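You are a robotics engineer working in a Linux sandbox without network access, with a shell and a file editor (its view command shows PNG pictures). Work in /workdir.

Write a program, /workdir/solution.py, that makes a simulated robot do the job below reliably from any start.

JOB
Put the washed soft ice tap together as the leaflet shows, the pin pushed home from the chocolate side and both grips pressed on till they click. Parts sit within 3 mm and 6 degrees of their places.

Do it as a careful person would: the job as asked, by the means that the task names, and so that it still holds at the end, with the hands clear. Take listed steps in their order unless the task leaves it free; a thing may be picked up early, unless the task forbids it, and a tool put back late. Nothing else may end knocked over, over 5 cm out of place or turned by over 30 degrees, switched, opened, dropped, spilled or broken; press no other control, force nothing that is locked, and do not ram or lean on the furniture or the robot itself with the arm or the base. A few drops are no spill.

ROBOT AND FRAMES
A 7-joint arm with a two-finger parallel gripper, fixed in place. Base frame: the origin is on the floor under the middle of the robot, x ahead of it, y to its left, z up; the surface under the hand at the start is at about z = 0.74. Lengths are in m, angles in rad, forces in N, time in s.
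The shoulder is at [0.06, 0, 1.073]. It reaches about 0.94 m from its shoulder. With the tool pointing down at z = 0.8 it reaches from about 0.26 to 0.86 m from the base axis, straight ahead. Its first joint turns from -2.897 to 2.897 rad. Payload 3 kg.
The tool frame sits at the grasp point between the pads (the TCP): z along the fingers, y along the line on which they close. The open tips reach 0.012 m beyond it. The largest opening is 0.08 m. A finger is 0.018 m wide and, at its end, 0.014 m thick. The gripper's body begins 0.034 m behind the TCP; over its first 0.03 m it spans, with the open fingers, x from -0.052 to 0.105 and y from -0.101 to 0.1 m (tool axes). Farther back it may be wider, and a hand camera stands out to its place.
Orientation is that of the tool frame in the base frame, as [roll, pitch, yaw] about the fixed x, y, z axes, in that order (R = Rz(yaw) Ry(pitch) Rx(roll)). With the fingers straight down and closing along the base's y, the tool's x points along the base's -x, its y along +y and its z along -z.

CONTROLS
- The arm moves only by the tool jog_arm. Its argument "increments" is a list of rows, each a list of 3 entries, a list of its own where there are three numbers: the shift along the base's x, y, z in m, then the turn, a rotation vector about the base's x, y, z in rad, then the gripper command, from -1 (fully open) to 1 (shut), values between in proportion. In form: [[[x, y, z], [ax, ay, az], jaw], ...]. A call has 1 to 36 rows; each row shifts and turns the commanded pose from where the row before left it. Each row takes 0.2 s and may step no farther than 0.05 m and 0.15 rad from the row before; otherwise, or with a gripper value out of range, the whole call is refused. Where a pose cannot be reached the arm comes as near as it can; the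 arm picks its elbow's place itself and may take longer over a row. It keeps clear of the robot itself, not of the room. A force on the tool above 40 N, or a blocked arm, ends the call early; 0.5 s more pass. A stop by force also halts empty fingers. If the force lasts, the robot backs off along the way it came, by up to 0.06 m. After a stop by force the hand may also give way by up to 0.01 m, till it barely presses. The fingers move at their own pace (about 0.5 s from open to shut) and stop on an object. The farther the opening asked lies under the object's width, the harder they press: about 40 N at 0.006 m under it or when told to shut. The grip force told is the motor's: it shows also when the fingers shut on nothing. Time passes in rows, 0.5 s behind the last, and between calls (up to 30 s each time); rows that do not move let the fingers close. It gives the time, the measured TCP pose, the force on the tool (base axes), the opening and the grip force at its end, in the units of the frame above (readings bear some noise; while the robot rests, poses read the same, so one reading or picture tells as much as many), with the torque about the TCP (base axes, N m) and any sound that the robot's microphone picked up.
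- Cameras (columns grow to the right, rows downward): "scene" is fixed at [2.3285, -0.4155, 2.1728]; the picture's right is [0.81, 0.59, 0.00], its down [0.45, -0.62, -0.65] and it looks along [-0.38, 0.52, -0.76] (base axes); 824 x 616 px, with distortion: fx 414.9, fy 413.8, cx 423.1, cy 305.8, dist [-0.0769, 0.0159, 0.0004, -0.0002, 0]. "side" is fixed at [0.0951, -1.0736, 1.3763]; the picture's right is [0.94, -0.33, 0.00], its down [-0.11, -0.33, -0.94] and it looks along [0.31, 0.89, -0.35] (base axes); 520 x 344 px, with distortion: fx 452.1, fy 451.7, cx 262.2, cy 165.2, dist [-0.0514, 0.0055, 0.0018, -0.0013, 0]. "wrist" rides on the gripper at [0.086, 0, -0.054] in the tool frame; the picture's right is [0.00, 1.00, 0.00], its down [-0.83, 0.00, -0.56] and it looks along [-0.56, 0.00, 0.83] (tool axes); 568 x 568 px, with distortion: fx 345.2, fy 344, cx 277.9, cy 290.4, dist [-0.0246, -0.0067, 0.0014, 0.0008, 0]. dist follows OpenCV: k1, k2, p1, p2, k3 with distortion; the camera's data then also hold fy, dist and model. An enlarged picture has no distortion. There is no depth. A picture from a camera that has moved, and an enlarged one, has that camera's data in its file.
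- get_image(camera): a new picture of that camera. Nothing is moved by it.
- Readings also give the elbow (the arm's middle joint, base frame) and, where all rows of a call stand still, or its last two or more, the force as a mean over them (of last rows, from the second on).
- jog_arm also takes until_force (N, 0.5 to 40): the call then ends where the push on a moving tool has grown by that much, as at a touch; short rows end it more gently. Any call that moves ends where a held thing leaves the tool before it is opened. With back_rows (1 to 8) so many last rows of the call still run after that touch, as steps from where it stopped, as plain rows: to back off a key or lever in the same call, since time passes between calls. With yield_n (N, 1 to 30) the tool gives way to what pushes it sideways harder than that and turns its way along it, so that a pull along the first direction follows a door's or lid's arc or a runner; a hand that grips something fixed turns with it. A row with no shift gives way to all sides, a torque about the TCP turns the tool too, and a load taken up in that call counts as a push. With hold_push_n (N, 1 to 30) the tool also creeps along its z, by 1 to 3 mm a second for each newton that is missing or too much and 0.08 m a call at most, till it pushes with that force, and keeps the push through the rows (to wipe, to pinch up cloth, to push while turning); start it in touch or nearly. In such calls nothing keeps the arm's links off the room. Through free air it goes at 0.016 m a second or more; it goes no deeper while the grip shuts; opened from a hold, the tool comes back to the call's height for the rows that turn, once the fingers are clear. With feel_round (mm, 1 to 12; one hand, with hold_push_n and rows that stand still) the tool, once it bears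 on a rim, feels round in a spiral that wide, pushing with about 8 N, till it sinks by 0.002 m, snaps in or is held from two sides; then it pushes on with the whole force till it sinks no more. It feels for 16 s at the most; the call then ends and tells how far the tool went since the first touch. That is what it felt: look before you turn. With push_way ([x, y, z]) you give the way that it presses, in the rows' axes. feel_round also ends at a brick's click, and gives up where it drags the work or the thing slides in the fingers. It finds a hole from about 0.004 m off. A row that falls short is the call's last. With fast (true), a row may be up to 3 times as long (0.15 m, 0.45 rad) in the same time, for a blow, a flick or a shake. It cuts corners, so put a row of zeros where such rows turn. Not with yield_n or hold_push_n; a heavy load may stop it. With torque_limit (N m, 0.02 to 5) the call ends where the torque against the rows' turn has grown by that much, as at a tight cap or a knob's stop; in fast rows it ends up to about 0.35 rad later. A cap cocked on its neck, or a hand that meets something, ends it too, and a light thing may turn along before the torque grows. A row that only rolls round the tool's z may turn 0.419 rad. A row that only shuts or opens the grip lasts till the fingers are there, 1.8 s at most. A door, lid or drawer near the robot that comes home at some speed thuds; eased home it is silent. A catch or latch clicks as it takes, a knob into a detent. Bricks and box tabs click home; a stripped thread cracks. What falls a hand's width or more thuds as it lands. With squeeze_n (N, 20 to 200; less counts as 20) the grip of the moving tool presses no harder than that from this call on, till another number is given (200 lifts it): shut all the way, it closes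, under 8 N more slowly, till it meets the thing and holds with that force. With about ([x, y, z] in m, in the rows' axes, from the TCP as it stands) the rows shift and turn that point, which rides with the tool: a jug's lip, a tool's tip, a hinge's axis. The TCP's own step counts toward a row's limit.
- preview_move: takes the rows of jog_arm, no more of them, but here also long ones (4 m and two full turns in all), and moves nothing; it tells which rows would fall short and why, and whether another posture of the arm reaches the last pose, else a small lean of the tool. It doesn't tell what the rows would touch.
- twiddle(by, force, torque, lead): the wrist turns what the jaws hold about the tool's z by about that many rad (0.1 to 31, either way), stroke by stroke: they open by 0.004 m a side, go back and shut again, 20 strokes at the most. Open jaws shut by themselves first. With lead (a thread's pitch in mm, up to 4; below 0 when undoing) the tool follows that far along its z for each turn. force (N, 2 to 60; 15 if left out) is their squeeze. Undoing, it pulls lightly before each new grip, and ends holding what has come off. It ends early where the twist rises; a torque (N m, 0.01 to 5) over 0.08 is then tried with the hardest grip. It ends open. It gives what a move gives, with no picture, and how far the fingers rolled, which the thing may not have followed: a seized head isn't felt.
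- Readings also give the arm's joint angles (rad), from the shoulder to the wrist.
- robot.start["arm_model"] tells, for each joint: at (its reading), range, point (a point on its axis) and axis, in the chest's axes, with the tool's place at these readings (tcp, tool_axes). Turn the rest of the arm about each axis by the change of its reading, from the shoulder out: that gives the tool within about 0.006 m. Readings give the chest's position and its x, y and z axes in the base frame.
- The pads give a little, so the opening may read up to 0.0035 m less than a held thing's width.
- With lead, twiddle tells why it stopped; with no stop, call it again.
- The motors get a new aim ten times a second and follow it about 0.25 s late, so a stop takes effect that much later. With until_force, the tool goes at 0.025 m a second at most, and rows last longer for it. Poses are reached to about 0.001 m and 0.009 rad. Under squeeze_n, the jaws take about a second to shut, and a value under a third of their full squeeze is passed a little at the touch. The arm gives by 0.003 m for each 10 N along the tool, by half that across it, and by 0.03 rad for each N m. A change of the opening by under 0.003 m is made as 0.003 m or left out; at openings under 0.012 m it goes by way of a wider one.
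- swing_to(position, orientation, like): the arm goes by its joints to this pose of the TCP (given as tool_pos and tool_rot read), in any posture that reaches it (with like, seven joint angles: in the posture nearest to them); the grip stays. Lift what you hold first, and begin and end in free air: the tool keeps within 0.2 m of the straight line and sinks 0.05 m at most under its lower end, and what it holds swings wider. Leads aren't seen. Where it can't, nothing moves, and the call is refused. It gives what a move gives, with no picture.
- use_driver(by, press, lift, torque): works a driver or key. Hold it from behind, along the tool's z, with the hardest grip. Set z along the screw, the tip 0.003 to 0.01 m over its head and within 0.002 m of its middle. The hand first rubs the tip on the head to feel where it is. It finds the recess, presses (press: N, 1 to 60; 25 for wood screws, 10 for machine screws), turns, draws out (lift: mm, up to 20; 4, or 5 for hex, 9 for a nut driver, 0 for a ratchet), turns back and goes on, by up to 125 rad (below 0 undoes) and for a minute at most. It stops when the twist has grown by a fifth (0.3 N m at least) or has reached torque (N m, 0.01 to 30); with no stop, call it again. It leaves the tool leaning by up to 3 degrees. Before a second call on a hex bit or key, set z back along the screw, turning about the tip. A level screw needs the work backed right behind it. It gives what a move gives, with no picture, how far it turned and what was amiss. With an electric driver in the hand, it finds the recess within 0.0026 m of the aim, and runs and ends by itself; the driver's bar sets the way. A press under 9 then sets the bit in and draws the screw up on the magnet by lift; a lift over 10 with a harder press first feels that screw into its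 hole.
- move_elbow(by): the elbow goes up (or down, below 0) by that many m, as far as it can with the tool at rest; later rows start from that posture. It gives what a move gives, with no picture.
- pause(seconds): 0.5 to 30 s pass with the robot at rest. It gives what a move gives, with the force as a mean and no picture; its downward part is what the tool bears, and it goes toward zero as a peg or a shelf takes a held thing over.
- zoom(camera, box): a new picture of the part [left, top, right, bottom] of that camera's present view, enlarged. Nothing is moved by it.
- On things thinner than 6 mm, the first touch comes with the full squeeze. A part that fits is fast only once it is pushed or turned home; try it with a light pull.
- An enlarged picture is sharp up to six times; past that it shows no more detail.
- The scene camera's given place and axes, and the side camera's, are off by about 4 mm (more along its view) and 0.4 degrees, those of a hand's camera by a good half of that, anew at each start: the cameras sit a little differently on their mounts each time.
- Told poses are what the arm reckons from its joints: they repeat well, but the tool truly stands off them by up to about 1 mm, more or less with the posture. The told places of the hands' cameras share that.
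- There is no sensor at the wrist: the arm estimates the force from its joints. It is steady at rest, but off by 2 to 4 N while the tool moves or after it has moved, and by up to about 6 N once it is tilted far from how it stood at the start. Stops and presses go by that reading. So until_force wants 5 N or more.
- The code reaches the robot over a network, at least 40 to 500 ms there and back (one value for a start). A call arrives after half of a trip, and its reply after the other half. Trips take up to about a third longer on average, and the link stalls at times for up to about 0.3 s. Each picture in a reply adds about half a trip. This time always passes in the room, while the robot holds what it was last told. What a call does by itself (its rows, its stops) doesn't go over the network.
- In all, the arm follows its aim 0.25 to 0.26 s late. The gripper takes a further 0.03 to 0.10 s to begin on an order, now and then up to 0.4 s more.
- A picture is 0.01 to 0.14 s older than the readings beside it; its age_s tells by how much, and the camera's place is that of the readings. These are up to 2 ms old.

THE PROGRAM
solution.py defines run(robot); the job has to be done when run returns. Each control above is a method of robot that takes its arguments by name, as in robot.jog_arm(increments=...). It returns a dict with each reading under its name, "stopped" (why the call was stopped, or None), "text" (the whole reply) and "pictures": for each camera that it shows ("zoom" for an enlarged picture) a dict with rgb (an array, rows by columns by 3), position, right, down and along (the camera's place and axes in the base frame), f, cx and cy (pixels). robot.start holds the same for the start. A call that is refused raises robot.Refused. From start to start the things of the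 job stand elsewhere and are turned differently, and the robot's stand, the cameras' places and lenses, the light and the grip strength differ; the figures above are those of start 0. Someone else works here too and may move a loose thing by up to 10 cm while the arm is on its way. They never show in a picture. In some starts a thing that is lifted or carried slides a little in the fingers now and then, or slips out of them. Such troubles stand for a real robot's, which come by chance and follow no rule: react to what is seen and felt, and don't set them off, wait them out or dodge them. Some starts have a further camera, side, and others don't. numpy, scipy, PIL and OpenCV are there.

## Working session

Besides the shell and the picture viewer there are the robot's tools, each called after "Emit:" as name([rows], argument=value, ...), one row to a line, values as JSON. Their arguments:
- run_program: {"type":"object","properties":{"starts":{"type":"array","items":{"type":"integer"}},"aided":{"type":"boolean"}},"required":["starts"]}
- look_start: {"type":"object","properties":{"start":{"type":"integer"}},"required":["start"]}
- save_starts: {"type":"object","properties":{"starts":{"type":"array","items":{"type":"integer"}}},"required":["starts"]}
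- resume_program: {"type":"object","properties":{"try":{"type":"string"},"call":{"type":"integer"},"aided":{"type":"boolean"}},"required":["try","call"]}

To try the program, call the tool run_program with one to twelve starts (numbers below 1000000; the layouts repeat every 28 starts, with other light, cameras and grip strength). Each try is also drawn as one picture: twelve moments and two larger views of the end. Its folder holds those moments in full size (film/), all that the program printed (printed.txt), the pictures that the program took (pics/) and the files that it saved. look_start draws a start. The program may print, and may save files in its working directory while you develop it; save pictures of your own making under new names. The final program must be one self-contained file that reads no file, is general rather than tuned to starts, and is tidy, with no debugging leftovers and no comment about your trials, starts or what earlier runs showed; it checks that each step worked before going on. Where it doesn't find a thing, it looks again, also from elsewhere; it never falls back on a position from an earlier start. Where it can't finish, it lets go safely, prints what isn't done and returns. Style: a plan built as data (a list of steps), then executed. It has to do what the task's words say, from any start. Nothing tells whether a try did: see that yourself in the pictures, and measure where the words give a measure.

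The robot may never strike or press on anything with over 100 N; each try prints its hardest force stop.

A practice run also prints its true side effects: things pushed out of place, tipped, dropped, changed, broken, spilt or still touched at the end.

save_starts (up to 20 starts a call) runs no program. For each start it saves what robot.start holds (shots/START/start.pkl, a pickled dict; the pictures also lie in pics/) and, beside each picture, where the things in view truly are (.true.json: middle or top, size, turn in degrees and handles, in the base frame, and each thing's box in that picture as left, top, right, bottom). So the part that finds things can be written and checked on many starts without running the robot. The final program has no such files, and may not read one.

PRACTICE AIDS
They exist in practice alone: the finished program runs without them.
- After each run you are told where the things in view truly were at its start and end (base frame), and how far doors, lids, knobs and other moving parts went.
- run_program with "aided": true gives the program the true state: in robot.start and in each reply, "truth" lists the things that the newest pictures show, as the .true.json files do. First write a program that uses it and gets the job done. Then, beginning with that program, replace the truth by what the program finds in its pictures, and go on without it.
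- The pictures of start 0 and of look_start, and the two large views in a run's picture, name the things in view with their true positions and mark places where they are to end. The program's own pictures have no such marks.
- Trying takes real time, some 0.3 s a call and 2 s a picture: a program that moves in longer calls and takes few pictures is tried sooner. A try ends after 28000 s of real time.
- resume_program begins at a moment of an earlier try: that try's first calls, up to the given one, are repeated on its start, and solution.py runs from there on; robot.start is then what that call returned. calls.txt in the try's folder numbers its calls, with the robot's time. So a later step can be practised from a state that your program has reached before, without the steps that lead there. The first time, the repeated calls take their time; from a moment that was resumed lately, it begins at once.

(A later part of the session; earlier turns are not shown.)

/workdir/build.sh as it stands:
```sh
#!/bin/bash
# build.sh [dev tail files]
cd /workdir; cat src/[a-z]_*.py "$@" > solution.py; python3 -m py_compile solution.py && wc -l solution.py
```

Emit:
run_program(starts=[152,153,154,155,156,157,158,159,160,161,162,163], aided=true)

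```text
start 152: the program ran to its end; ended at 501 s after 239 calls; force stops 0; side effects: none; picture: runs/043_start152/film.png
truly, at the start (base frame, m): soft ice tap block middle [0.464, 0.672, 0.8], turned -175.0 degrees; draw valve middle [0.183, 0.822, 0.779], turned -147.0 degrees; vanilla lever middle [0.522, 0.51, 0.789], turned -31.0 degrees; draw valve middle [0.273, 0.626, 0.752], turned -138.0 degrees; chocolate lever middle [0.587, 0.443, 0.789], turned 138.0 degrees; pivot pin middle [0.517, 0.403, 0.762], turned -45.0 degrees; lever grip middle [0.218, 0.756, 0.764], turned 117.0 degrees; lever grip middle [0.178, 0.712, 0.764], turned -107.0 degrees
truly, at the end (base frame, m): soft ice tap block middle [0.464, 0.672, 0.8], turned -175.0 degrees; draw valve middle [0.492, 0.662, 0.827], turned -152.0 degrees; vanilla lever middle [0.491, 0.68, 0.877], turned -176.0 degrees; draw valve middle [0.437, 0.658, 0.827], turned -63.0 degrees; chocolate lever middle [0.435, 0.676, 0.877], turned -175.0 degrees; pivot pin middle [0.454, 0.693, 0.848], turned -175.0 degrees; lever grip middle [0.49, 0.696, 0.92], turned 150.0 degrees; lever grip middle [0.434, 0.692, 0.92], turned -31.0 degrees; soft ice tap leaflet middle [0.628, 0.833, 0.873], turned -48.0 degrees; lever board middle [0.544, 0.439, 0.752], turned -45.0 degrees; valve board middle [0.234, 0.749, 0.751], turned -47.0 degrees
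calls 238 cpu 56 real 559

start 153: the program ran to its end; ended at 754 s after 375 calls; force stops 0; side effects: none; picture: runs/043_start153/film.png
truly, at the start (base frame, m): soft ice tap block middle [0.558, 0.268, 0.8], turned 179.0 degrees; draw valve middle [0.601, 0.404, 0.789], turned 70.0 degrees; vanilla lever middle [0.641, 0.17, 0.77], turned -176.0 degrees; draw valve middle [0.655, 0.395, 0.789], turned 140.0 degrees; chocolate lever middle [0.572, 0.174, 0.754], turned 80.0 degrees; pivot pin middle [0.551, 0.019, 0.762], turned -90.0 degrees; lever grip middle [0.445, 0.547, 0.752], turned 86.0 degrees; lever grip middle [0.588, 0.456, 0.764], turned 9.0 degrees
truly, at the end (base frame, m): soft ice tap block middle [0.558, 0.268, 0.8], turned 179.0 degrees; draw valve middle [0.586, 0.256, 0.827], turned 110.0 degrees; vanilla lever middle [0.586, 0.274, 0.877], turned 177.0 degrees; draw valve middle [0.53, 0.257, 0.827], turned 177.0 degrees; chocolate lever middle [0.53, 0.275, 0.877], turned 178.0 degrees; pivot pin middle [0.551, 0.29, 0.848], turned 179.0 degrees; lever grip middle [0.531, 0.291, 0.92], turned 133.0 degrees; lever grip middle [0.586, 0.29, 0.92], turned 39.0 degrees; valve board middle [0.594, 0.471, 0.751], turned -96.0 degrees; soft ice tap leaflet middle [0.895, 0.276, 0.873], turned -90.0 degrees; lever board middle [0.595, 0.025, 0.752], turned -90.0 degrees
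press a grip onto the vanilla lever: the grip has slipped out of the fingers
press a grip onto the vanilla lever: the fingers missed the grip
calls 374 cpu 112 real 780

start 154: the program ran to its end; ended at 442 s after 217 calls; force stops 0; side effects: none; picture: runs/043_start154/film.png
truly, at the start (base frame, m): soft ice tap block middle [0.698, 0.303, 0.8], turned -50.0 degrees; draw valve middle [0.602, 0.562, 0.789], turned -173.0 degrees; vanilla lever middle [0.655, 0.126, 0.789], turned -31.0 degrees; draw valve middle [0.654, 0.505, 0.789], turned -160.0 degrees; chocolate lever middle [0.641, 0.021, 0.789], turned 115.0 degrees; pivot pin middle [0.55, 0.06, 0.762], turned -94.0 degrees; lever grip middle [0.52, 0.414, 0.752], turned -80.0 degrees; lever grip middle [0.553, 0.535, 0.764], turned -111.0 degrees; lever board middle [0.595, 0.062, 0.752], turned -94.0 degrees
truly, at the end (base frame, m): soft ice tap block middle [0.698, 0.303, 0.8], turned -50.0 degrees; draw valve middle [0.69, 0.333, 0.827], turned -166.0 degrees; vanilla lever middle [0.677, 0.321, 0.877], turned -50.0 degrees; draw valve middle [0.725, 0.29, 0.827], turned -170.0 degrees; chocolate lever middle [0.711, 0.278, 0.877], turned -50.0 degrees; pivot pin middle [0.687, 0.284, 0.848], turned -50.0 degrees; lever grip middle [0.699, 0.268, 0.92], turned 178.0 degrees; lever grip middle [0.664, 0.311, 0.92], turned -170.0 degrees; soft ice tap leaflet middle [0.933, 0.318, 0.873], turned -93.0 degrees; valve board middle [0.601, 0.515, 0.751], turned -87.0 degrees; lever board middle [0.595, 0.062, 0.752], turned -94.0 degrees
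calls 217 cpu 57 real 509

start 155: the program ran to its end; ended at 948 s after 396 calls; force stops 0; side effects: none; picture: runs/043_start155/film.png
truly, at the start (base frame, m): soft ice tap block middle [0.526, 0.644, 0.8], turned 119.0 degrees; draw valve middle [0.308, 0.839, 0.789], turned -81.0 degrees; vanilla lever middle [0.57, 0.458, 0.789], turned -93.0 degrees; draw valve middle [0.326, 0.716, 0.789], turned -53.0 degrees; chocolate lever middle [0.641, 0.436, 0.789], turned 97.0 degrees; pivot pin middle [0.592, 0.379, 0.762], turned -37.0 degrees; lever grip middle [0.388, 0.685, 0.752], turned -133.0 degrees; lever grip middle [0.129, 0.777, 0.752], turned 66.0 degrees
truly, at the end (base frame, m): soft ice tap block middle [0.519, 0.611, 0.8], turned 129.0 degrees; draw valve middle [0.492, 0.625, 0.827], turned -113.0 degrees; vanilla lever middle [0.541, 0.593, 0.877], turned 129.0 degrees; draw valve middle [0.528, 0.582, 0.827], turned -47.0 degrees; chocolate lever middle [0.506, 0.637, 0.877], turned 129.0 degrees; pivot pin middle [0.532, 0.631, 0.848], turned 129.0 degrees; lever grip middle [0.554, 0.603, 0.92], turned -109.0 degrees; lever grip middle [0.518, 0.647, 0.92], turned -9.0 degrees; lever board middle [0.614, 0.418, 0.752], turned -37.0 degrees; soft ice tap leaflet middle [0.655, 0.85, 0.873], turned -49.0 degrees; valve board middle [0.304, 0.75, 0.751], turned -45.0 degrees
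press a grip onto the vanilla lever: the grip is no longer where it was
press a grip onto the vanilla lever: a move ended early: stopped in row 28: the held thing left the tool; the commanded pose is now the measured one
calls 395 cpu 133 real 880

start 156: the program ran to its end; ended at 618 s after 296 calls; force stops 0; side effects: none; picture: runs/043_start156/film.png
truly, at the start (base frame, m): soft ice tap block middle [0.699, 0.321, 0.8], turned -10.0 degrees; draw valve middle [0.651, 0.572, 0.789], turned -72.0 degrees; vanilla lever middle [0.497, 0.223, 0.748], turned -35.0 degrees; draw valve middle [0.593, 0.464, 0.789], turned -92.0 degrees; chocolate lever middle [0.607, 0.085, 0.789], turned -103.0 degrees; pivot pin middle [0.535, 0.064, 0.762], turned -81.0 degrees; lever grip middle [0.554, 0.52, 0.764], turned 102.0 degrees; lever grip middle [0.563, 0.567, 0.764], turned 2.0 degrees; lever board middle [0.578, 0.076, 0.752], turned -81.0 degrees
truly, at the end (base frame, m): soft ice tap block middle [0.663, 0.32, 0.8], turned -33.0 degrees; draw valve middle [0.693, 0.314, 0.827], turned -117.0 degrees; vanilla lever middle [0.636, 0.329, 0.877], turned -34.0 degrees; draw valve middle [0.646, 0.344, 0.827], turned -63.0 degrees; chocolate lever middle [0.684, 0.3, 0.877], turned -33.0 degrees; pivot pin middle [0.657, 0.297, 0.848], turned -32.0 degrees; lever grip middle [0.627, 0.316, 0.92], turned 71.0 degrees; lever grip middle [0.675, 0.286, 0.92], turned 19.0 degrees; soft ice tap leaflet middle [0.926, 0.295, 0.873], turned -85.0 degrees; valve board middle [0.588, 0.512, 0.751], turned -93.0 degrees; lever board middle [0.578, 0.076, 0.752], turned -81.0 degrees
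slide the chocolate lever onto its valve: a move ended early: the held thing left the tool; the commanded pose is now the measured one
calls 296 cpu 92 real 649

start 157: the program ran to its end; ended at 691 s after 319 calls; force stops 0; side effects: none; picture: runs/043_start157/film.png
truly, at the start (base frame, m): soft ice tap block middle [0.388, 0.584, 0.8], turned -167.0 degrees; draw valve middle [0.254, 0.67, 0.789], turned 137.0 degrees; vanilla lever middle [0.511, 0.489, 0.789], turned -91.0 degrees; draw valve middle [0.083, 0.66, 0.752], turned 136.0 degrees; chocolate lever middle [0.556, 0.425, 0.789], turned -78.0 degrees; pivot pin middle [0.481, 0.368, 0.762], turned -45.0 degrees; lever grip middle [0.105, 0.801, 0.754], turned -130.0 degrees; lever grip middle [0.163, 0.589, 0.754], turned 169.0 degrees; valve board middle [0.198, 0.714, 0.751], turned -45.0 degrees
truly, at the end (base frame, m): soft ice tap block middle [0.388, 0.584, 0.8], turned -167.0 degrees; draw valve middle [0.418, 0.579, 0.827], turned 129.0 degrees; vanilla lever middle [0.414, 0.596, 0.877], turned -167.0 degrees; draw valve middle [0.364, 0.567, 0.827], turned -20.0 degrees; chocolate lever middle [0.36, 0.583, 0.877], turned -167.0 degrees; pivot pin middle [0.376, 0.604, 0.848], turned -167.0 degrees; lever grip middle [0.357, 0.599, 0.92], turned 80.0 degrees; lever grip middle [0.411, 0.612, 0.92], turned -18.0 degrees; soft ice tap leaflet middle [0.549, 0.794, 0.873], turned -43.0 degrees; lever board middle [0.509, 0.403, 0.752], turned -45.0 degrees; valve board middle [0.198, 0.714, 0.751], turned -45.0 degrees
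press a grip onto the chocolate lever: a move ended early: the held thing left the tool; the commanded pose is now the measured one
calls 318 cpu 102 real 732

start 158: the program ran to its end; ended at 623 s after 274 calls; force stops 0; side effects: none; picture: runs/043_start158/film.png
truly, at the start (base frame, m): soft ice tap block middle [0.409, 0.722, 0.8], turned 116.0 degrees; draw valve middle [0.097, 0.847, 0.752], turned -135.0 degrees; vanilla lever middle [0.51, 0.546, 0.789], turned 84.0 degrees; draw valve middle [0.082, 0.728, 0.752], turned -45.0 degrees; chocolate lever middle [0.412, 0.545, 0.779], turned 49.0 degrees; pivot pin middle [0.48, 0.436, 0.762], turned -52.0 degrees; lever grip middle [0.183, 0.719, 0.764], turned -70.0 degrees; lever grip middle [0.201, 0.772, 0.764], turned 94.0 degrees; lever board middle [0.511, 0.468, 0.752], turned -52.0 degrees
truly, at the end (base frame, m): soft ice tap block middle [0.408, 0.687, 0.8], turned 137.0 degrees; draw valve middle [0.38, 0.698, 0.827], turned -143.0 degrees; vanilla lever middle [0.432, 0.672, 0.877], turned 137.0 degrees; draw valve middle [0.42, 0.659, 0.827], turned -117.0 degrees; chocolate lever middle [0.392, 0.711, 0.877], turned 137.0 degrees; pivot pin middle [0.418, 0.708, 0.848], turned 137.0 degrees; lever grip middle [0.443, 0.683, 0.92], turned -62.0 degrees; lever grip middle [0.403, 0.723, 0.92], turned 81.0 degrees; soft ice tap leaflet middle [0.55, 0.886, 0.873], turned -49.0 degrees; valve board middle [0.198, 0.785, 0.751], turned -45.0 degrees; lever board middle [0.511, 0.468, 0.752], turned -52.0 degrees
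calls 274 cpu 69 real 654

start 159: the program ran to its end; ended at 531 s after 271 calls; force stops 0; side effects: none; picture: runs/043_start159/film.png
truly, at the start (base frame, m): soft ice tap block middle [0.65, 0.214, 0.8], turned -166.0 degrees; draw valve middle [0.593, 0.411, 0.789], turned 25.0 degrees; vanilla lever middle [0.607, -0.088, 0.789], turned -111.0 degrees; draw valve middle [0.663, 0.407, 0.789], turned -62.0 degrees; chocolate lever middle [0.582, 0.11, 0.756], turned 85.0 degrees; pivot pin middle [0.551, -0.031, 0.762], turned -90.0 degrees; lever grip middle [0.588, 0.572, 0.752], turned 177.0 degrees; lever grip middle [0.526, 0.439, 0.764], turned 160.0 degrees; lever board middle [0.595, -0.025, 0.752], turned -90.0 degrees
truly, at the end (base frame, m): soft ice tap block middle [0.65, 0.214, 0.8], turned -166.0 degrees; draw valve middle [0.681, 0.208, 0.827], turned 96.0 degrees; vanilla lever middle [0.676, 0.226, 0.877], turned -166.0 degrees; draw valve middle [0.627, 0.195, 0.827], turned -18.0 degrees; chocolate lever middle [0.622, 0.213, 0.877], turned -166.0 degrees; pivot pin middle [0.638, 0.233, 0.848], turned -166.0 degrees; lever grip middle [0.618, 0.228, 0.92], turned -77.0 degrees; lever grip middle [0.672, 0.242, 0.92], turned 132.0 degrees; soft ice tap leaflet middle [0.912, 0.223, 0.873], turned -84.0 degrees; valve board middle [0.595, 0.415, 0.751], turned -90.0 degrees; lever board middle [0.595, -0.025, 0.752], turned -90.0 degrees
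calls 271 cpu 68 real 605

start 160: the program ran to its end; ended at 435 s after 214 calls; force stops 0; side effects: none; picture: runs/043_start160/film.png
truly, at the start (base frame, m): soft ice tap block middle [0.394, 0.542, 0.8], turned -120.0 degrees; draw valve middle [0.246, 0.573, 0.752], turned 141.0 degrees; vanilla lever middle [0.594, 0.471, 0.789], turned -49.0 degrees; draw valve middle [0.329, 0.671, 0.789], turned 145.0 degrees; chocolate lever middle [0.637, 0.413, 0.789], turned -56.0 degrees; pivot pin middle [0.557, 0.362, 0.762], turned -50.0 degrees; lever grip middle [0.365, 0.723, 0.764], turned -43.0 degrees; lever grip middle [0.222, 0.689, 0.764], turned -158.0 degrees
truly, at the end (base frame, m): soft ice tap block middle [0.394, 0.542, 0.8], turned -120.0 degrees; draw valve middle [0.39, 0.512, 0.827], turned 7.0 degrees; vanilla lever middle [0.403, 0.568, 0.877], turned -120.0 degrees; draw valve middle [0.419, 0.56, 0.827], turned -116.0 degrees; chocolate lever middle [0.375, 0.52, 0.877], turned -121.0 degrees; pivot pin middle [0.371, 0.546, 0.848], turned -121.0 degrees; lever grip middle [0.361, 0.529, 0.92], turned 15.0 degrees; lever grip middle [0.39, 0.576, 0.92], turned -118.0 degrees; valve board middle [0.269, 0.714, 0.751], turned -45.0 degrees; lever board middle [0.587, 0.395, 0.752], turned -50.0 degrees; soft ice tap leaflet middle [0.61, 0.815, 0.873], turned -49.0 degrees
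calls 214 cpu 60 real 525

start 161: the program ran to its end; ended at 458 s after 220 calls; force stops 0; side effects: none; picture: runs/043_start161/film.png
truly, at the start (base frame, m): soft ice tap block middle [0.623, 0.087, 0.8], turned -16.0 degrees; draw valve middle [0.602, 0.345, 0.789], turned 37.0 degrees; vanilla lever middle [0.604, -0.114, 0.789], turned 4.0 degrees; draw valve middle [0.554, 0.244, 0.789], turned -151.0 degrees; chocolate lever middle [0.667, -0.164, 0.789], turned -130.0 degrees; pivot pin middle [0.544, -0.143, 0.762], turned -82.0 degrees; lever grip middle [0.585, 0.294, 0.764], turned 87.0 degrees; lever grip middle [0.69, 0.311, 0.752], turned 92.0 degrees; lever board middle [0.587, -0.131, 0.752], turned -82.0 degrees
truly, at the end (base frame, m): soft ice tap block middle [0.623, 0.087, 0.8], turned -16.0 degrees; draw valve middle [0.654, 0.091, 0.827], turned 80.0 degrees; vanilla lever middle [0.594, 0.09, 0.877], turned -17.0 degrees; draw valve middle [0.6, 0.107, 0.827], turned -167.0 degrees; chocolate lever middle [0.648, 0.074, 0.877], turned -16.0 degrees; pivot pin middle [0.624, 0.064, 0.848], turned -16.0 degrees; lever grip middle [0.59, 0.074, 0.92], turned 106.0 degrees; lever grip middle [0.643, 0.059, 0.92], turned 116.0 degrees; lever board middle [0.588, -0.131, 0.752], turned -82.0 degrees; soft ice tap leaflet middle [0.904, 0.107, 0.873], turned -82.0 degrees; valve board middle [0.595, 0.315, 0.751], turned -90.0 degrees
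calls 220 cpu 69 real 529

start 162: the program ran to its end; ended at 529 s after 252 calls; force stops 0; side effects: none; picture: runs/043_start162/film.png
truly, at the start (base frame, m): soft ice tap block middle [0.607, 0.193, 0.8], turned -63.0 degrees; draw valve middle [0.623, 0.53, 0.752], turned -1.0 degrees; vanilla lever middle [0.612, 0.045, 0.789], turned -47.0 degrees; draw valve middle [0.712, 0.441, 0.752], turned -91.0 degrees; chocolate lever middle [0.611, -0.044, 0.789], turned -69.0 degrees; pivot pin middle [0.551, -0.032, 0.762], turned -85.0 degrees; lever grip middle [0.662, 0.383, 0.764], turned -89.0 degrees; lever grip middle [0.569, 0.483, 0.764], turned 42.0 degrees; valve board middle [0.59, 0.409, 0.751], turned -91.0 degrees; lever board middle [0.594, -0.023, 0.752], turned -85.0 degrees
truly, at the end (base frame, m): soft ice tap block middle [0.607, 0.193, 0.8], turned -63.0 degrees; draw valve middle [0.63, 0.174, 0.827], turned 25.0 degrees; vanilla lever middle [0.59, 0.215, 0.877], turned -63.0 degrees; draw valve middle [0.605, 0.223, 0.827], turned 63.0 degrees; chocolate lever middle [0.615, 0.165, 0.877], turned -63.0 degrees; pivot pin middle [0.591, 0.176, 0.848], turned -63.0 degrees; lever grip middle [0.576, 0.208, 0.92], turned -152.0 degrees; lever grip middle [0.601, 0.158, 0.92], turned 19.0 degrees; valve board middle [0.59, 0.409, 0.751], turned -91.0 degrees; lever board middle [0.595, -0.023, 0.752], turned -85.0 degrees; soft ice tap leaflet middle [0.906, 0.192, 0.873], turned -99.0 degrees
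calls 252 cpu 65 real 593

start 163: the program ran to its end; ended at 527 s after 266 calls; force stops 0; side effects: none; picture: runs/043_start163/film.png
truly, at the start (base frame, m): soft ice tap block middle [0.415, 0.597, 0.8], turned 154.0 degrees; draw valve middle [0.151, 0.693, 0.789], turned 31.0 degrees; vanilla lever middle [0.492, 0.436, 0.789], turned 70.0 degrees; draw valve middle [0.26, 0.727, 0.789], turned -95.0 degrees; chocolate lever middle [0.509, 0.479, 0.789], turned 43.0 degrees; pivot pin middle [0.481, 0.368, 0.762], turned -45.0 degrees; lever grip middle [0.21, 0.804, 0.764], turned -17.0 degrees; lever grip middle [0.168, 0.643, 0.764], turned 119.0 degrees; lever board middle [0.509, 0.403, 0.752], turned -45.0 degrees
truly, at the end (base frame, m): soft ice tap block middle [0.415, 0.597, 0.8], turned 154.0 degrees; draw valve middle [0.435, 0.574, 0.827], turned 44.0 degrees; vanilla lever middle [0.442, 0.59, 0.877], turned 154.0 degrees; draw valve middle [0.385, 0.598, 0.827], turned -82.0 degrees; chocolate lever middle [0.393, 0.614, 0.877], turned 153.0 degrees; pivot pin middle [0.418, 0.62, 0.848], turned 154.0 degrees; lever grip middle [0.4, 0.629, 0.92], turned 4.0 degrees; lever grip middle [0.449, 0.604, 0.92], turned -95.0 degrees; soft ice tap leaflet middle [0.547, 0.788, 0.873], turned -51.0 degrees; lever board middle [0.509, 0.403, 0.752], turned -45.0 degrees; valve board middle [0.185, 0.73, 0.751], turned -65.0 degrees
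slide the vanilla lever onto its valve: the vanilla lever has slipped out of the fingers
calls 266 cpu 83 real 615
```

```bash
cd /workdir; ./build.sh; awk 'length>120' solution.py; cp solution.py /tmp/solution_v044.py; rm -rf /tmp/src_bak11; cp -r src /tmp/src_bak11; diff /tmp/solution_v038.py solution.py | grep '^>' | cut -c3-; python3 -m pyflakes solution.py 2>&1 | head; grep -n "open(\|pickle\|truth\|start [0-9]\|trial" solution.py
```

```text
2435 solution.py

    def follow_block(self):
        """Find the block anew near where it stood; it is looked at from the sides, past what the fingers hold."""
        middle, self.overview = self.bearing(self.the(BLOCK).middle), []
        for side in (0.2, -0.2):
            self.look_over(middle + side)
        if not (self.overview and self.find_block()):
            raise Trouble("the tap block isn't near where it was")
        self.measure_block()
        self.find_fixture(LEAFLET)
        self.find_fixture(VALVE_BOARD if self.find_fixture(LEVER_BOARD, VALVE_BOARD) is LEVER_BOARD else LEVER_BOARD)
    way, at a rest: so far short of home, at a price. In the seat it may lean by so many degrees about each axis. The
    steps that it needs are checked again before it.
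    leans: tuple
    rests: tuple = ((0.0, 0),)
                lead=80 * MM, depth=50 * MM, force=10, over=3 * MM, play=1.5 * MM, leans=(1, 1, 1))
                lead=68 * MM, depth=54 * MM, force=8, over=0.3 * MM, play=0.9 * MM, leans=(4, 1, 1),
                clearance=1.5 * MM)
                lead=122 * MM, depth=109 * MM, force=8, over=3 * MM, play=2 * MM, leans=(1, 3, 3),
                rests=((0.0, 0), (30 * MM, 1.5), (55 * MM, 1.9), (75 * MM, 2.9)), needs=needs)
                lead=35 * MM, depth=10 * MM, force=32, over=9 * MM, play=1.5 * MM, leans=(4, 1, 1), clicks=True)
VALVE_STEPS = (
    valve_step("drop a valve into the vanilla bore", -1),
    valve_step("drop a valve into the chocolate bore", 1),
)
NEARING = Nearing("bring the block within reach", 40 * MM, 22)
PIN_STEP = pin_step("push the pin home from the chocolate side", needs=LEVER_STEPS)
GRIP_STEPS = (
)
LAST_LOOK = (PIN_STEP, GRIP_STEPS[0])
PLAN = [NEARING, *VALVE_STEPS, NEARING, *LEVER_STEPS, PIN_STEP, *GRIP_STEPS, *LAST_LOOK]
FITTINGS = [step for step in dict.fromkeys(PLAN) if step is not NEARING]
                 price, short) for short, price in step.rests]


def resting(kind, home, way, short):
    """The pose of a part that stands so far short of home; the pin then droops about the mouth of its hole."""
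    degrees = np.interp(short / MM, (30, 55, 75, 90), (0, 2, 7, 13)) if kind is PIN else 0
    droop = np.radians(degrees) * np.cross(way, Z)
    return nudge(home, np.r_[-short * turn(droop) @ way, droop])
        self.spoilt, self.fetched, self.pressed, self.handled, self.followed = set(), [], set(), set(), False
        self.spoilt, self.fetched, self.followed, troubles = set(), [], False, 0
        for yaw, far, side in itertools.product((0, -0.35, 0.35), (0.07, 0.1, 0.14, 0.18), (0, -0.4, 0.4, -0.8, 0.8)):
            target = nudge(place, np.r_[-far * heading(scene.bearing(place[:3, 3]) + side), yaw * Z])
            if np.linalg.norm(target[:2, 3]) < 0.52 or self.leeway(target) < -2 * MM:
                continue
            moved = [(shape, target @ inverse(place) @ at) for shape, at in placed(scene.tap)]
            if any(reach_to_take(self.kinematics, obstacles, part, grasp, grasp.cost + 4, skew=skew)
                   for grasp, skew in takes) and self.slide_block(target):
        off = pose_distances(BLOCK.shape, self.block_place[None], self.scene.the(BLOCK).at, False)[0]
        self.stale = off > 7 * MM and self.shoves < 4 and self.slide_block(self.block_place, RELIEF)
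        needed, gain = 0.64 if len(self.fetched) < 3 else 0.4, 0.05 if hold.kind is PIN else 0.18
        if better > max(quality + gain, 0.55):
            at, quality, needed = slid, better, needed + gain
                if goal.short is not None and not self.block_stands(step):
                    return
    def block_stands(self, step):
        """Tell whether the block is where it was. As the hand is full, at first only the block is sought anew."""
        try:
            self.scene.check_block()
            return True
        except Trouble as trouble:
            if self.followed:
                raise
            print(f"{step.words}: {trouble}")
        self.followed = True
        self.rise()
        self.scene.follow_block()
        return False

            starts = [resting(part.kind, home, way, back)
                      for back in (short, *np.arange(0, step.depth + 5 * MM, 5 * MM))]
            stiffness = spring(np.abs(step.way) * 4 + 0.7, step.leans, scene.the(BLOCK).at[:3, :3])
            coarse, about = ((5, 3), home[:3, 3]) if part.kind is PIN else ((3,), None)
            at, quality = best_fit(views, shape, starts, (*coarse, 2, 1.2, 0.7, 0.4), stiffness, about,
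                                   scene.others(part), enough=0.75)
        arm, scene, part = self.arm, self.scene, self.scene.seated[step]
        for short, rest_price in step.rests:
                price = grasp.cost + 2.6 * rest_price
        home = part.kind.nearest(home, arm.tool @ scene.held.at)
        end = shift(step.clearance * Z) @ home @ inverse(scene.held.at)
        if part.kind is PIN:
            arm.jog(shift(((arm.tool - end)[:3, 3] @ way) * way) @ end, 2 * MM, until_force=8)
        self.press(step, end, short)
python3.13: No module named pyflakes
```

Emit:
run_program(starts=[224,225,226,227,248,249,250,251,239,240,242,236])

```text
start 224: the program ran to its end; ended at 741 s after 360 calls; force stops 0; side effects: none; picture: runs/044_start224/film.png
truly, at the start (base frame, m): soft ice tap block middle [0.642, 0.143, 0.8], turned -161.0 degrees; draw valve middle [0.664, 0.4, 0.789], turned -123.0 degrees; vanilla lever middle [0.667, -0.011, 0.789], turned -145.0 degrees; draw valve middle [0.656, 0.357, 0.789], turned 0.0 degrees; chocolate lever middle [0.639, -0.101, 0.789], turned 63.0 degrees; pivot pin middle [0.551, -0.081, 0.762], turned -90.0 degrees; lever grip middle [0.47, 0.372, 0.754], turned 79.0 degrees; lever grip middle [0.601, 0.272, 0.752], turned 166.0 degrees; lever board middle [0.595, -0.075, 0.752], turned -90.0 degrees; valve board middle [0.595, 0.365, 0.751], turned -90.0 degrees
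truly, at the end (base frame, m): soft ice tap block middle [0.642, 0.143, 0.8], turned -161.0 degrees; draw valve middle [0.62, 0.122, 0.827], turned -26.0 degrees; vanilla lever middle [0.668, 0.158, 0.877], turned -161.0 degrees; draw valve middle [0.673, 0.141, 0.827], turned 56.0 degrees; chocolate lever middle [0.614, 0.14, 0.877], turned -162.0 degrees; pivot pin middle [0.628, 0.162, 0.848], turned -161.0 degrees; lever grip middle [0.609, 0.155, 0.92], turned 75.0 degrees; lever grip middle [0.663, 0.173, 0.92], turned -130.0 degrees; soft ice tap leaflet middle [0.896, 0.181, 0.873], turned -91.0 degrees; valve board middle [0.595, 0.365, 0.751], turned -90.0 degrees; lever board middle [0.595, -0.075, 0.752], turned -90.0 degrees
drop a valve into the chocolate bore: a move ended early: the held thing left the tool; the commanded pose is now the measured one

start 225: the program ran to its end; ended at 578 s after 280 calls; force stops 0; side effects: none; picture: runs/044_start225/film.png
truly, at the start (base frame, m): soft ice tap block middle [0.365, 0.643, 0.8], turned 54.0 degrees; draw valve middle [0.072, 0.759, 0.752], turned -136.0 degrees; vanilla lever middle [0.505, 0.454, 0.789], turned -55.0 degrees; draw valve middle [0.309, 0.764, 0.752], turned -45.0 degrees; chocolate lever middle [0.575, 0.434, 0.789], turned -139.0 degrees; pivot pin middle [0.473, 0.377, 0.762], turned -55.0 degrees; lever grip middle [0.146, 0.694, 0.764], turned -110.0 degrees; lever grip middle [0.197, 0.643, 0.764], turned -98.0 degrees; valve board middle [0.198, 0.714, 0.751], turned -45.0 degrees
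truly, at the end (base frame, m): soft ice tap block middle [0.354, 0.608, 0.8], turned 32.0 degrees; draw valve middle [0.323, 0.603, 0.827], turned 123.0 degrees; vanilla lever middle [0.333, 0.587, 0.877], turned 32.0 degrees; draw valve middle [0.371, 0.633, 0.827], turned -35.0 degrees; chocolate lever middle [0.38, 0.618, 0.877], turned 32.0 degrees; pivot pin middle [0.372, 0.593, 0.848], turned 32.0 degrees; lever grip middle [0.341, 0.574, 0.92], turned -127.0 degrees; lever grip middle [0.388, 0.604, 0.92], turned -18.0 degrees; valve board middle [0.198, 0.714, 0.751], turned -45.0 degrees; soft ice tap leaflet middle [0.582, 0.778, 0.873], turned -40.0 degrees; lever board middle [0.507, 0.406, 0.752], turned -55.0 degrees

start 226: the program ran to its end; ended at 778 s after 378 calls; force stops 0; side effects: none; picture: runs/044_start226/film.png
truly, at the start (base frame, m): soft ice tap block middle [0.438, 0.626, 0.8], turned 27.0 degrees; draw valve middle [0.148, 0.822, 0.752], turned 39.0 degrees; vanilla lever middle [0.483, 0.561, 0.759], turned 133.0 degrees; draw valve middle [0.245, 0.734, 0.789], turned 38.0 degrees; chocolate lever middle [0.626, 0.455, 0.789], turned 68.0 degrees; pivot pin middle [0.517, 0.403, 0.762], turned -45.0 degrees; lever grip middle [0.114, 0.739, 0.752], turned -43.0 degrees; lever grip middle [0.177, 0.694, 0.764], turned 127.0 degrees
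truly, at the end (base frame, m): soft ice tap block middle [0.438, 0.626, 0.8], turned 27.0 degrees; draw valve middle [0.458, 0.649, 0.827], turned 26.0 degrees; vanilla lever middle [0.415, 0.608, 0.877], turned 27.0 degrees; draw valve middle [0.407, 0.624, 0.827], turned 126.0 degrees; chocolate lever middle [0.465, 0.634, 0.877], turned 26.0 degrees; pivot pin middle [0.455, 0.61, 0.849], turned 27.0 degrees; lever grip middle [0.472, 0.619, 0.92], turned -62.0 degrees; lever grip middle [0.422, 0.594, 0.92], turned -146.0 degrees; lever board middle [0.548, 0.436, 0.752], turned -46.0 degrees; soft ice tap leaflet middle [0.565, 0.873, 0.873], turned -49.0 degrees; valve board middle [0.239, 0.735, 0.751], turned -58.0 degrees
slide the vanilla lever onto its valve: the vanilla lever is no longer where it was

start 227: the program ran to its end; ended at 521 s after 212 calls; force stops 0; side effects: none; picture: runs/044_start227/film.png
truly, at the start (base frame, m): soft ice tap block middle [0.573, 0.156, 0.8], turned 62.0 degrees; draw valve middle [0.515, 0.485, 0.752], turned 0.0 degrees; vanilla lever middle [0.556, -0.034, 0.789], turned 53.0 degrees; draw valve middle [0.6, 0.292, 0.789], turned -15.0 degrees; chocolate lever middle [0.562, -0.098, 0.789], turned -97.0 degrees; pivot pin middle [0.495, -0.065, 0.762], turned -97.0 degrees; lever grip middle [0.391, 0.424, 0.752], turned 89.0 degrees; lever grip middle [0.508, 0.381, 0.764], turned -91.0 degrees; lever board middle [0.54, -0.065, 0.752], turned -97.0 degrees; valve board middle [0.545, 0.365, 0.751], turned -90.0 degrees; soft ice tap leaflet middle [0.857, 0.188, 0.873], turned -88.0 degrees
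truly, at the end (base frame, m): soft ice tap block middle [0.573, 0.156, 0.8], turned 62.0 degrees; draw valve middle [0.575, 0.187, 0.827], turned -150.0 degrees; vanilla lever middle [0.564, 0.129, 0.877], turned 61.0 degrees; draw valve middle [0.549, 0.137, 0.827], turned -72.0 degrees; chocolate lever middle [0.591, 0.178, 0.877], turned 61.0 degrees; pivot pin middle [0.595, 0.153, 0.848], turned 62.0 degrees; lever grip middle [0.605, 0.17, 0.92], turned -136.0 degrees; lever grip middle [0.578, 0.121, 0.92], turned -73.0 degrees; soft ice tap leaflet middle [0.857, 0.188, 0.873], turned -88.0 degrees; lever board middle [0.54, -0.065, 0.752], turned -97.0 degrees; valve board middle [0.545, 0.365, 0.751], turned -90.0 degrees

start 248: the program ran to its end; ended at 522 s after 245 calls; force stops 0; side effects: none; picture: runs/044_start248/film.png
truly, at the start (base frame, m): soft ice tap block middle [0.281, 0.66, 0.8], turned -175.0 degrees; draw valve middle [-0.018, 0.737, 0.752], turned -44.0 degrees; vanilla lever middle [0.493, 0.519, 0.789], turned -145.0 degrees; draw valve middle [0.194, 0.821, 0.789], turned 14.0 degrees; chocolate lever middle [0.414, 0.597, 0.779], turned -59.0 degrees; pivot pin middle [0.423, 0.428, 0.762], turned -44.0 degrees; lever grip middle [0.124, 0.692, 0.764], turned 30.0 degrees; lever grip middle [0.168, 0.73, 0.764], turned -134.0 degrees; lever board middle [0.45, 0.464, 0.752], turned -44.0 degrees
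truly, at the end (base frame, m): soft ice tap block middle [0.281, 0.66, 0.8], turned -175.0 degrees; draw valve middle [0.253, 0.645, 0.827], turned 115.0 degrees; vanilla lever middle [0.307, 0.668, 0.877], turned -175.0 degrees; draw valve middle [0.309, 0.65, 0.827], turned 9.0 degrees; chocolate lever middle [0.251, 0.663, 0.877], turned -176.0 degrees; pivot pin middle [0.271, 0.681, 0.848], turned -175.0 degrees; lever grip middle [0.306, 0.684, 0.92], turned -174.0 degrees; lever grip middle [0.25, 0.679, 0.92], turned 176.0 degrees; soft ice tap leaflet middle [0.458, 0.878, 0.873], turned -50.0 degrees; valve board middle [0.127, 0.785, 0.751], turned -45.0 degrees; lever board middle [0.45, 0.464, 0.752], turned -44.0 degrees

start 249: the program ran to its end; ended at 439 s after 216 calls; force stops 0; side effects: none; picture: runs/044_start249/film.png
truly, at the start (base frame, m): soft ice tap block middle [0.321, 0.613, 0.8], turned -159.0 degrees; draw valve middle [0.123, 0.687, 0.752], turned 136.0 degrees; vanilla lever middle [0.488, 0.494, 0.789], turned 60.0 degrees; draw valve middle [0.197, 0.79, 0.789], turned -26.0 degrees; chocolate lever middle [0.552, 0.513, 0.789], turned 163.0 degrees; pivot pin middle [0.491, 0.43, 0.762], turned -38.0 degrees; lever grip middle [0.122, 0.77, 0.764], turned 23.0 degrees; lever grip middle [0.163, 0.834, 0.764], turned 175.0 degrees; lever board middle [0.514, 0.469, 0.752], turned -38.0 degrees
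truly, at the end (base frame, m): soft ice tap block middle [0.321, 0.614, 0.8], turned -159.0 degrees; draw valve middle [0.298, 0.593, 0.827], turned -78.0 degrees; vanilla lever middle [0.344, 0.629, 0.877], turned -159.0 degrees; draw valve middle [0.351, 0.613, 0.827], turned -65.0 degrees; chocolate lever middle [0.292, 0.609, 0.877], turned -159.0 degrees; pivot pin middle [0.305, 0.631, 0.848], turned -159.0 degrees; lever grip middle [0.338, 0.644, 0.92], turned 174.0 degrees; lever grip middle [0.287, 0.624, 0.92], turned 66.0 degrees; lever board middle [0.514, 0.469, 0.752], turned -38.0 degrees; valve board middle [0.198, 0.785, 0.751], turned -45.0 degrees; soft ice tap leaflet middle [0.526, 0.889, 0.873], turned -44.0 degrees

start 250: the program ran to its end; ended at 1395 s after 693 calls; force stops 0; side effects: none; picture: runs/044_start250/film.png
truly, at the start (base frame, m): soft ice tap block middle [0.658, 0.144, 0.8], turned 58.0 degrees; draw valve middle [0.712, 0.396, 0.752], turned 92.0 degrees; vanilla lever middle [0.626, -0.009, 0.789], turned 162.0 degrees; draw valve middle [0.63, 0.482, 0.752], turned 2.0 degrees; chocolate lever middle [0.668, -0.097, 0.789], turned -2.0 degrees; pivot pin middle [0.551, -0.081, 0.762], turned -90.0 degrees; lever grip middle [0.471, 0.23, 0.752], turned -53.0 degrees; lever grip middle [0.552, 0.415, 0.764], turned -137.0 degrees; lever board middle [0.595, -0.075, 0.752], turned -90.0 degrees
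truly, at the end (base frame, m): soft ice tap block middle [0.658, 0.144, 0.8], turned 58.0 degrees; draw valve middle [0.663, 0.174, 0.827], turned -173.0 degrees; vanilla lever middle [0.648, 0.117, 0.877], turned 58.0 degrees; draw valve middle [0.633, 0.126, 0.827], turned 105.0 degrees; chocolate lever middle [0.678, 0.165, 0.877], turned 58.0 degrees; pivot pin middle [0.681, 0.139, 0.848], turned 58.0 degrees; lever grip middle [0.692, 0.156, 0.92], turned 26.0 degrees; lever grip middle [0.661, 0.108, 0.92], turned -120.0 degrees; soft ice tap leaflet middle [0.916, 0.213, 0.873], turned -94.0 degrees; lever board middle [0.595, -0.075, 0.752], turned -90.0 degrees; valve board middle [0.595, 0.365, 0.751], turned -90.0 degrees
drop a valve into the chocolate bore: a move ended early: the held thing left the tool; the commanded pose is now the measured one
slide the chocolate lever onto its valve: a move ended early: the held thing left the tool; the commanded pose is now the measured one
slide the chocolate lever onto its valve: the chocolate lever has slipped out of the fingers
slide the chocolate lever onto its valve: a move ended early: the held thing left the tool; the commanded pose is now the measured one
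slide the chocolate lever onto its valve: a move ended early: the held thing left the tool; the commanded pose is now the measured one
push the pin home from the chocolate side: the pin isn't in its seat
push the pin home from the chocolate side: the pin isn't in its seat

start 251: the program ran to its end; ended at 1033 s after 440 calls; force stops 0; side effects: none; picture: runs/044_start251/film.png
truly, at the start (base frame, m): soft ice tap block middle [0.619, 0.324, 0.8], turned -68.0 degrees; draw valve middle [0.64, 0.526, 0.789], turned -55.0 degrees; vanilla lever middle [0.659, 0.027, 0.789], turned -13.0 degrees; draw valve middle [0.707, 0.55, 0.752], turned -96.0 degrees; chocolate lever middle [0.575, 0.218, 0.748], turned 139.0 degrees; pivot pin middle [0.545, 0.073, 0.762], turned -91.0 degrees; lever grip middle [0.496, 0.529, 0.752], turned 91.0 degrees; lever grip middle [0.559, 0.492, 0.764], turned -86.0 degrees; lever board middle [0.589, 0.078, 0.752], turned -91.0 degrees
truly, at the end (base frame, m): soft ice tap block middle [0.619, 0.324, 0.8], turned -68.0 degrees; draw valve middle [0.62, 0.354, 0.827], turned -96.0 degrees; vanilla lever middle [0.603, 0.347, 0.877], turned -68.0 degrees; draw valve middle [0.641, 0.303, 0.827], turned -80.0 degrees; chocolate lever middle [0.624, 0.296, 0.877], turned -68.0 degrees; pivot pin middle [0.601, 0.309, 0.848], turned -68.0 degrees; lever grip middle [0.609, 0.29, 0.92], turned 65.0 degrees; lever grip middle [0.588, 0.341, 0.92], turned 146.0 degrees; valve board middle [0.592, 0.529, 0.751], turned -86.0 degrees; soft ice tap leaflet middle [0.93, 0.318, 0.873], turned -94.0 degrees; lever board middle [0.589, 0.078, 0.752], turned -91.0 degrees
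drop a valve into the vanilla bore: a move ended early: the held thing left the tool; the commanded pose is now the measured one
drop a valve into the chocolate bore: a move ended early: the held thing left the tool; the commanded pose is now the measured one
push the pin home from the chocolate side: the pin has slipped out of the fingers

start 239: the program ran to its end; ended at 677 s after 306 calls; force stops 0; side effects: none; picture: runs/044_start239/film.png
truly, at the start (base frame, m): soft ice tap block middle [0.526, 0.644, 0.8], turned 119.0 degrees; draw valve middle [0.308, 0.839, 0.789], turned -81.0 degrees; vanilla lever middle [0.57, 0.458, 0.789], turned -93.0 degrees; draw valve middle [0.326, 0.716, 0.789], turned -53.0 degrees; chocolate lever middle [0.641, 0.436, 0.789], turned 97.0 degrees; pivot pin middle [0.592, 0.379, 0.762], turned -37.0 degrees; lever grip middle [0.388, 0.685, 0.752], turned -133.0 degrees; lever grip middle [0.129, 0.777, 0.752], turned 66.0 degrees; valve board middle [0.304, 0.75, 0.751], turned -45.0 degrees
truly, at the end (base frame, m): soft ice tap block middle [0.52, 0.61, 0.8], turned 129.0 degrees; draw valve middle [0.493, 0.623, 0.827], turned -112.0 degrees; vanilla lever middle [0.543, 0.592, 0.877], turned 129.0 degrees; draw valve middle [0.529, 0.58, 0.827], turned -47.0 degrees; chocolate lever middle [0.508, 0.635, 0.877], turned 130.0 degrees; pivot pin middle [0.533, 0.629, 0.848], turned 129.0 degrees; lever grip middle [0.52, 0.645, 0.92], turned -121.0 degrees; lever grip middle [0.555, 0.602, 0.92], turned 140.0 degrees; lever board middle [0.614, 0.418, 0.752], turned -37.0 degrees; soft ice tap leaflet middle [0.655, 0.85, 0.873], turned -49.0 degrees; valve board middle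 [0.304, 0.75, 0.751], turned -45.0 degrees
push the pin home from the chocolate side: the pin has slipped out of the fingers

start 240: the program ran to its end; ended at 867 s after 443 calls; force stops 0; side effects: none; picture: runs/044_start240/film.png
truly, at the start (base frame, m): soft ice tap block middle [0.699, 0.321, 0.8], turned -10.0 degrees; draw valve middle [0.65, 0.572, 0.789], turned -72.0 degrees; vanilla lever middle [0.497, 0.223, 0.748], turned -35.0 degrees; draw valve middle [0.593, 0.464, 0.789], turned -92.0 degrees; chocolate lever middle [0.607, 0.085, 0.789], turned -103.0 degrees; pivot pin middle [0.535, 0.064, 0.762], turned -81.0 degrees; lever grip middle [0.554, 0.52, 0.764], turned 102.0 degrees; lever grip middle [0.563, 0.568, 0.764], turned 2.0 degrees; lever board middle [0.578, 0.076, 0.752], turned -81.0 degrees
truly, at the end (base frame, m): soft ice tap block middle [0.663, 0.32, 0.8], turned -33.0 degrees; draw valve middle [0.693, 0.314, 0.827], turned -123.0 degrees; vanilla lever middle [0.637, 0.329, 0.877], turned -33.0 degrees; draw valve middle [0.647, 0.345, 0.827], turned -76.0 degrees; chocolate lever middle [0.683, 0.299, 0.877], turned -33.0 degrees; pivot pin middle [0.657, 0.297, 0.848], turned -33.0 degrees; lever grip middle [0.628, 0.316, 0.92], turned 82.0 degrees; lever grip middle [0.674, 0.286, 0.92], turned 39.0 degrees; soft ice tap leaflet middle [0.926, 0.296, 0.873], turned -85.0 degrees; valve board middle [0.587, 0.512, 0.751], turned -93.0 degrees; lever board middle [0.578, 0.076, 0.752], turned -81.0 degrees
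drop a valve into the vanilla bore: the valve has slipped out of the fingers
drop a valve into the vanilla bore: the valve has slipped out of the fingers
slide the chocolate lever onto its valve: a move ended early: the held thing left the tool; the commanded pose is now the measured one

start 242: the program ran to its end; ended at 828 s after 377 calls; force stops 0; side effects: none; picture: runs/044_start242/film.png
truly, at the start (base frame, m): soft ice tap block middle [0.409, 0.722, 0.8], turned 116.0 degrees; draw valve middle [0.097, 0.847, 0.752], turned -135.0 degrees; vanilla lever middle [0.509, 0.546, 0.789], turned 84.0 degrees; draw valve middle [0.082, 0.728, 0.752], turned -45.0 degrees; chocolate lever middle [0.412, 0.545, 0.779], turned 49.0 degrees; pivot pin middle [0.479, 0.436, 0.762], turned -52.0 degrees; lever grip middle [0.183, 0.719, 0.764], turned -70.0 degrees; lever grip middle [0.201, 0.772, 0.764], turned 94.0 degrees; lever board middle [0.511, 0.468, 0.752], turned -52.0 degrees
truly, at the end (base frame, m): soft ice tap block middle [0.406, 0.69, 0.8], turned 137.0 degrees; draw valve middle [0.419, 0.663, 0.827], turned -163.0 degrees; vanilla lever middle [0.43, 0.676, 0.877], turned 136.0 degrees; draw valve middle [0.378, 0.7, 0.827], turned 116.0 degrees; chocolate lever middle [0.39, 0.714, 0.877], turned 137.0 degrees; pivot pin middle [0.416, 0.712, 0.848], turned 137.0 degrees; lever grip middle [0.401, 0.726, 0.92], turned -149.0 degrees; lever grip middle [0.442, 0.687, 0.92], turned -154.0 degrees; soft ice tap leaflet middle [0.55, 0.887, 0.873], turned -49.0 degrees; lever board middle [0.511, 0.468, 0.752], turned -52.0 degrees; valve board middle [0.182, 0.797, 0.751], turned -40.0 degrees
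drop a valve into the vanilla bore: a move ended early: the held thing left the tool; the commanded pose is now the measured one
press a grip onto the vanilla lever: the grip is no longer where it was

start 236: the program ran to its end; ended at 545 s after 236 calls; force stops 0; side effects: none; picture: runs/044_start236/film.png
truly, at the start (base frame, m): soft ice tap block middle [0.464, 0.672, 0.8], turned -175.0 degrees; draw valve middle [0.184, 0.822, 0.779], turned -147.0 degrees; vanilla lever middle [0.522, 0.509, 0.789], turned -31.0 degrees; draw valve middle [0.273, 0.626, 0.752], turned -138.0 degrees; chocolate lever middle [0.587, 0.443, 0.789], turned 138.0 degrees; pivot pin middle [0.517, 0.403, 0.762], turned -45.0 degrees; lever grip middle [0.218, 0.756, 0.764], turned 117.0 degrees; lever grip middle [0.178, 0.712, 0.764], turned -107.0 degrees; lever board middle [0.544, 0.438, 0.752], turned -45.0 degrees
truly, at the end (base frame, m): soft ice tap block middle [0.464, 0.672, 0.8], turned -175.0 degrees; draw valve middle [0.493, 0.662, 0.827], turned -163.0 degrees; vanilla lever middle [0.492, 0.68, 0.877], turned -176.0 degrees; draw valve middle [0.437, 0.658, 0.827], turned -64.0 degrees; chocolate lever middle [0.435, 0.675, 0.877], turned -175.0 degrees; pivot pin middle [0.454, 0.693, 0.848], turned -175.0 degrees; lever grip middle [0.491, 0.696, 0.92], turned 63.0 degrees; lever grip middle [0.434, 0.691, 0.92], turned -34.0 degrees; soft ice tap leaflet middle [0.629, 0.833, 0.873], turned -48.0 degrees; lever board middle [0.545, 0.438, 0.752], turned -45.0 degrees; valve board middle [0.234, 0.749, 0.751], turned -47.0 degrees
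```

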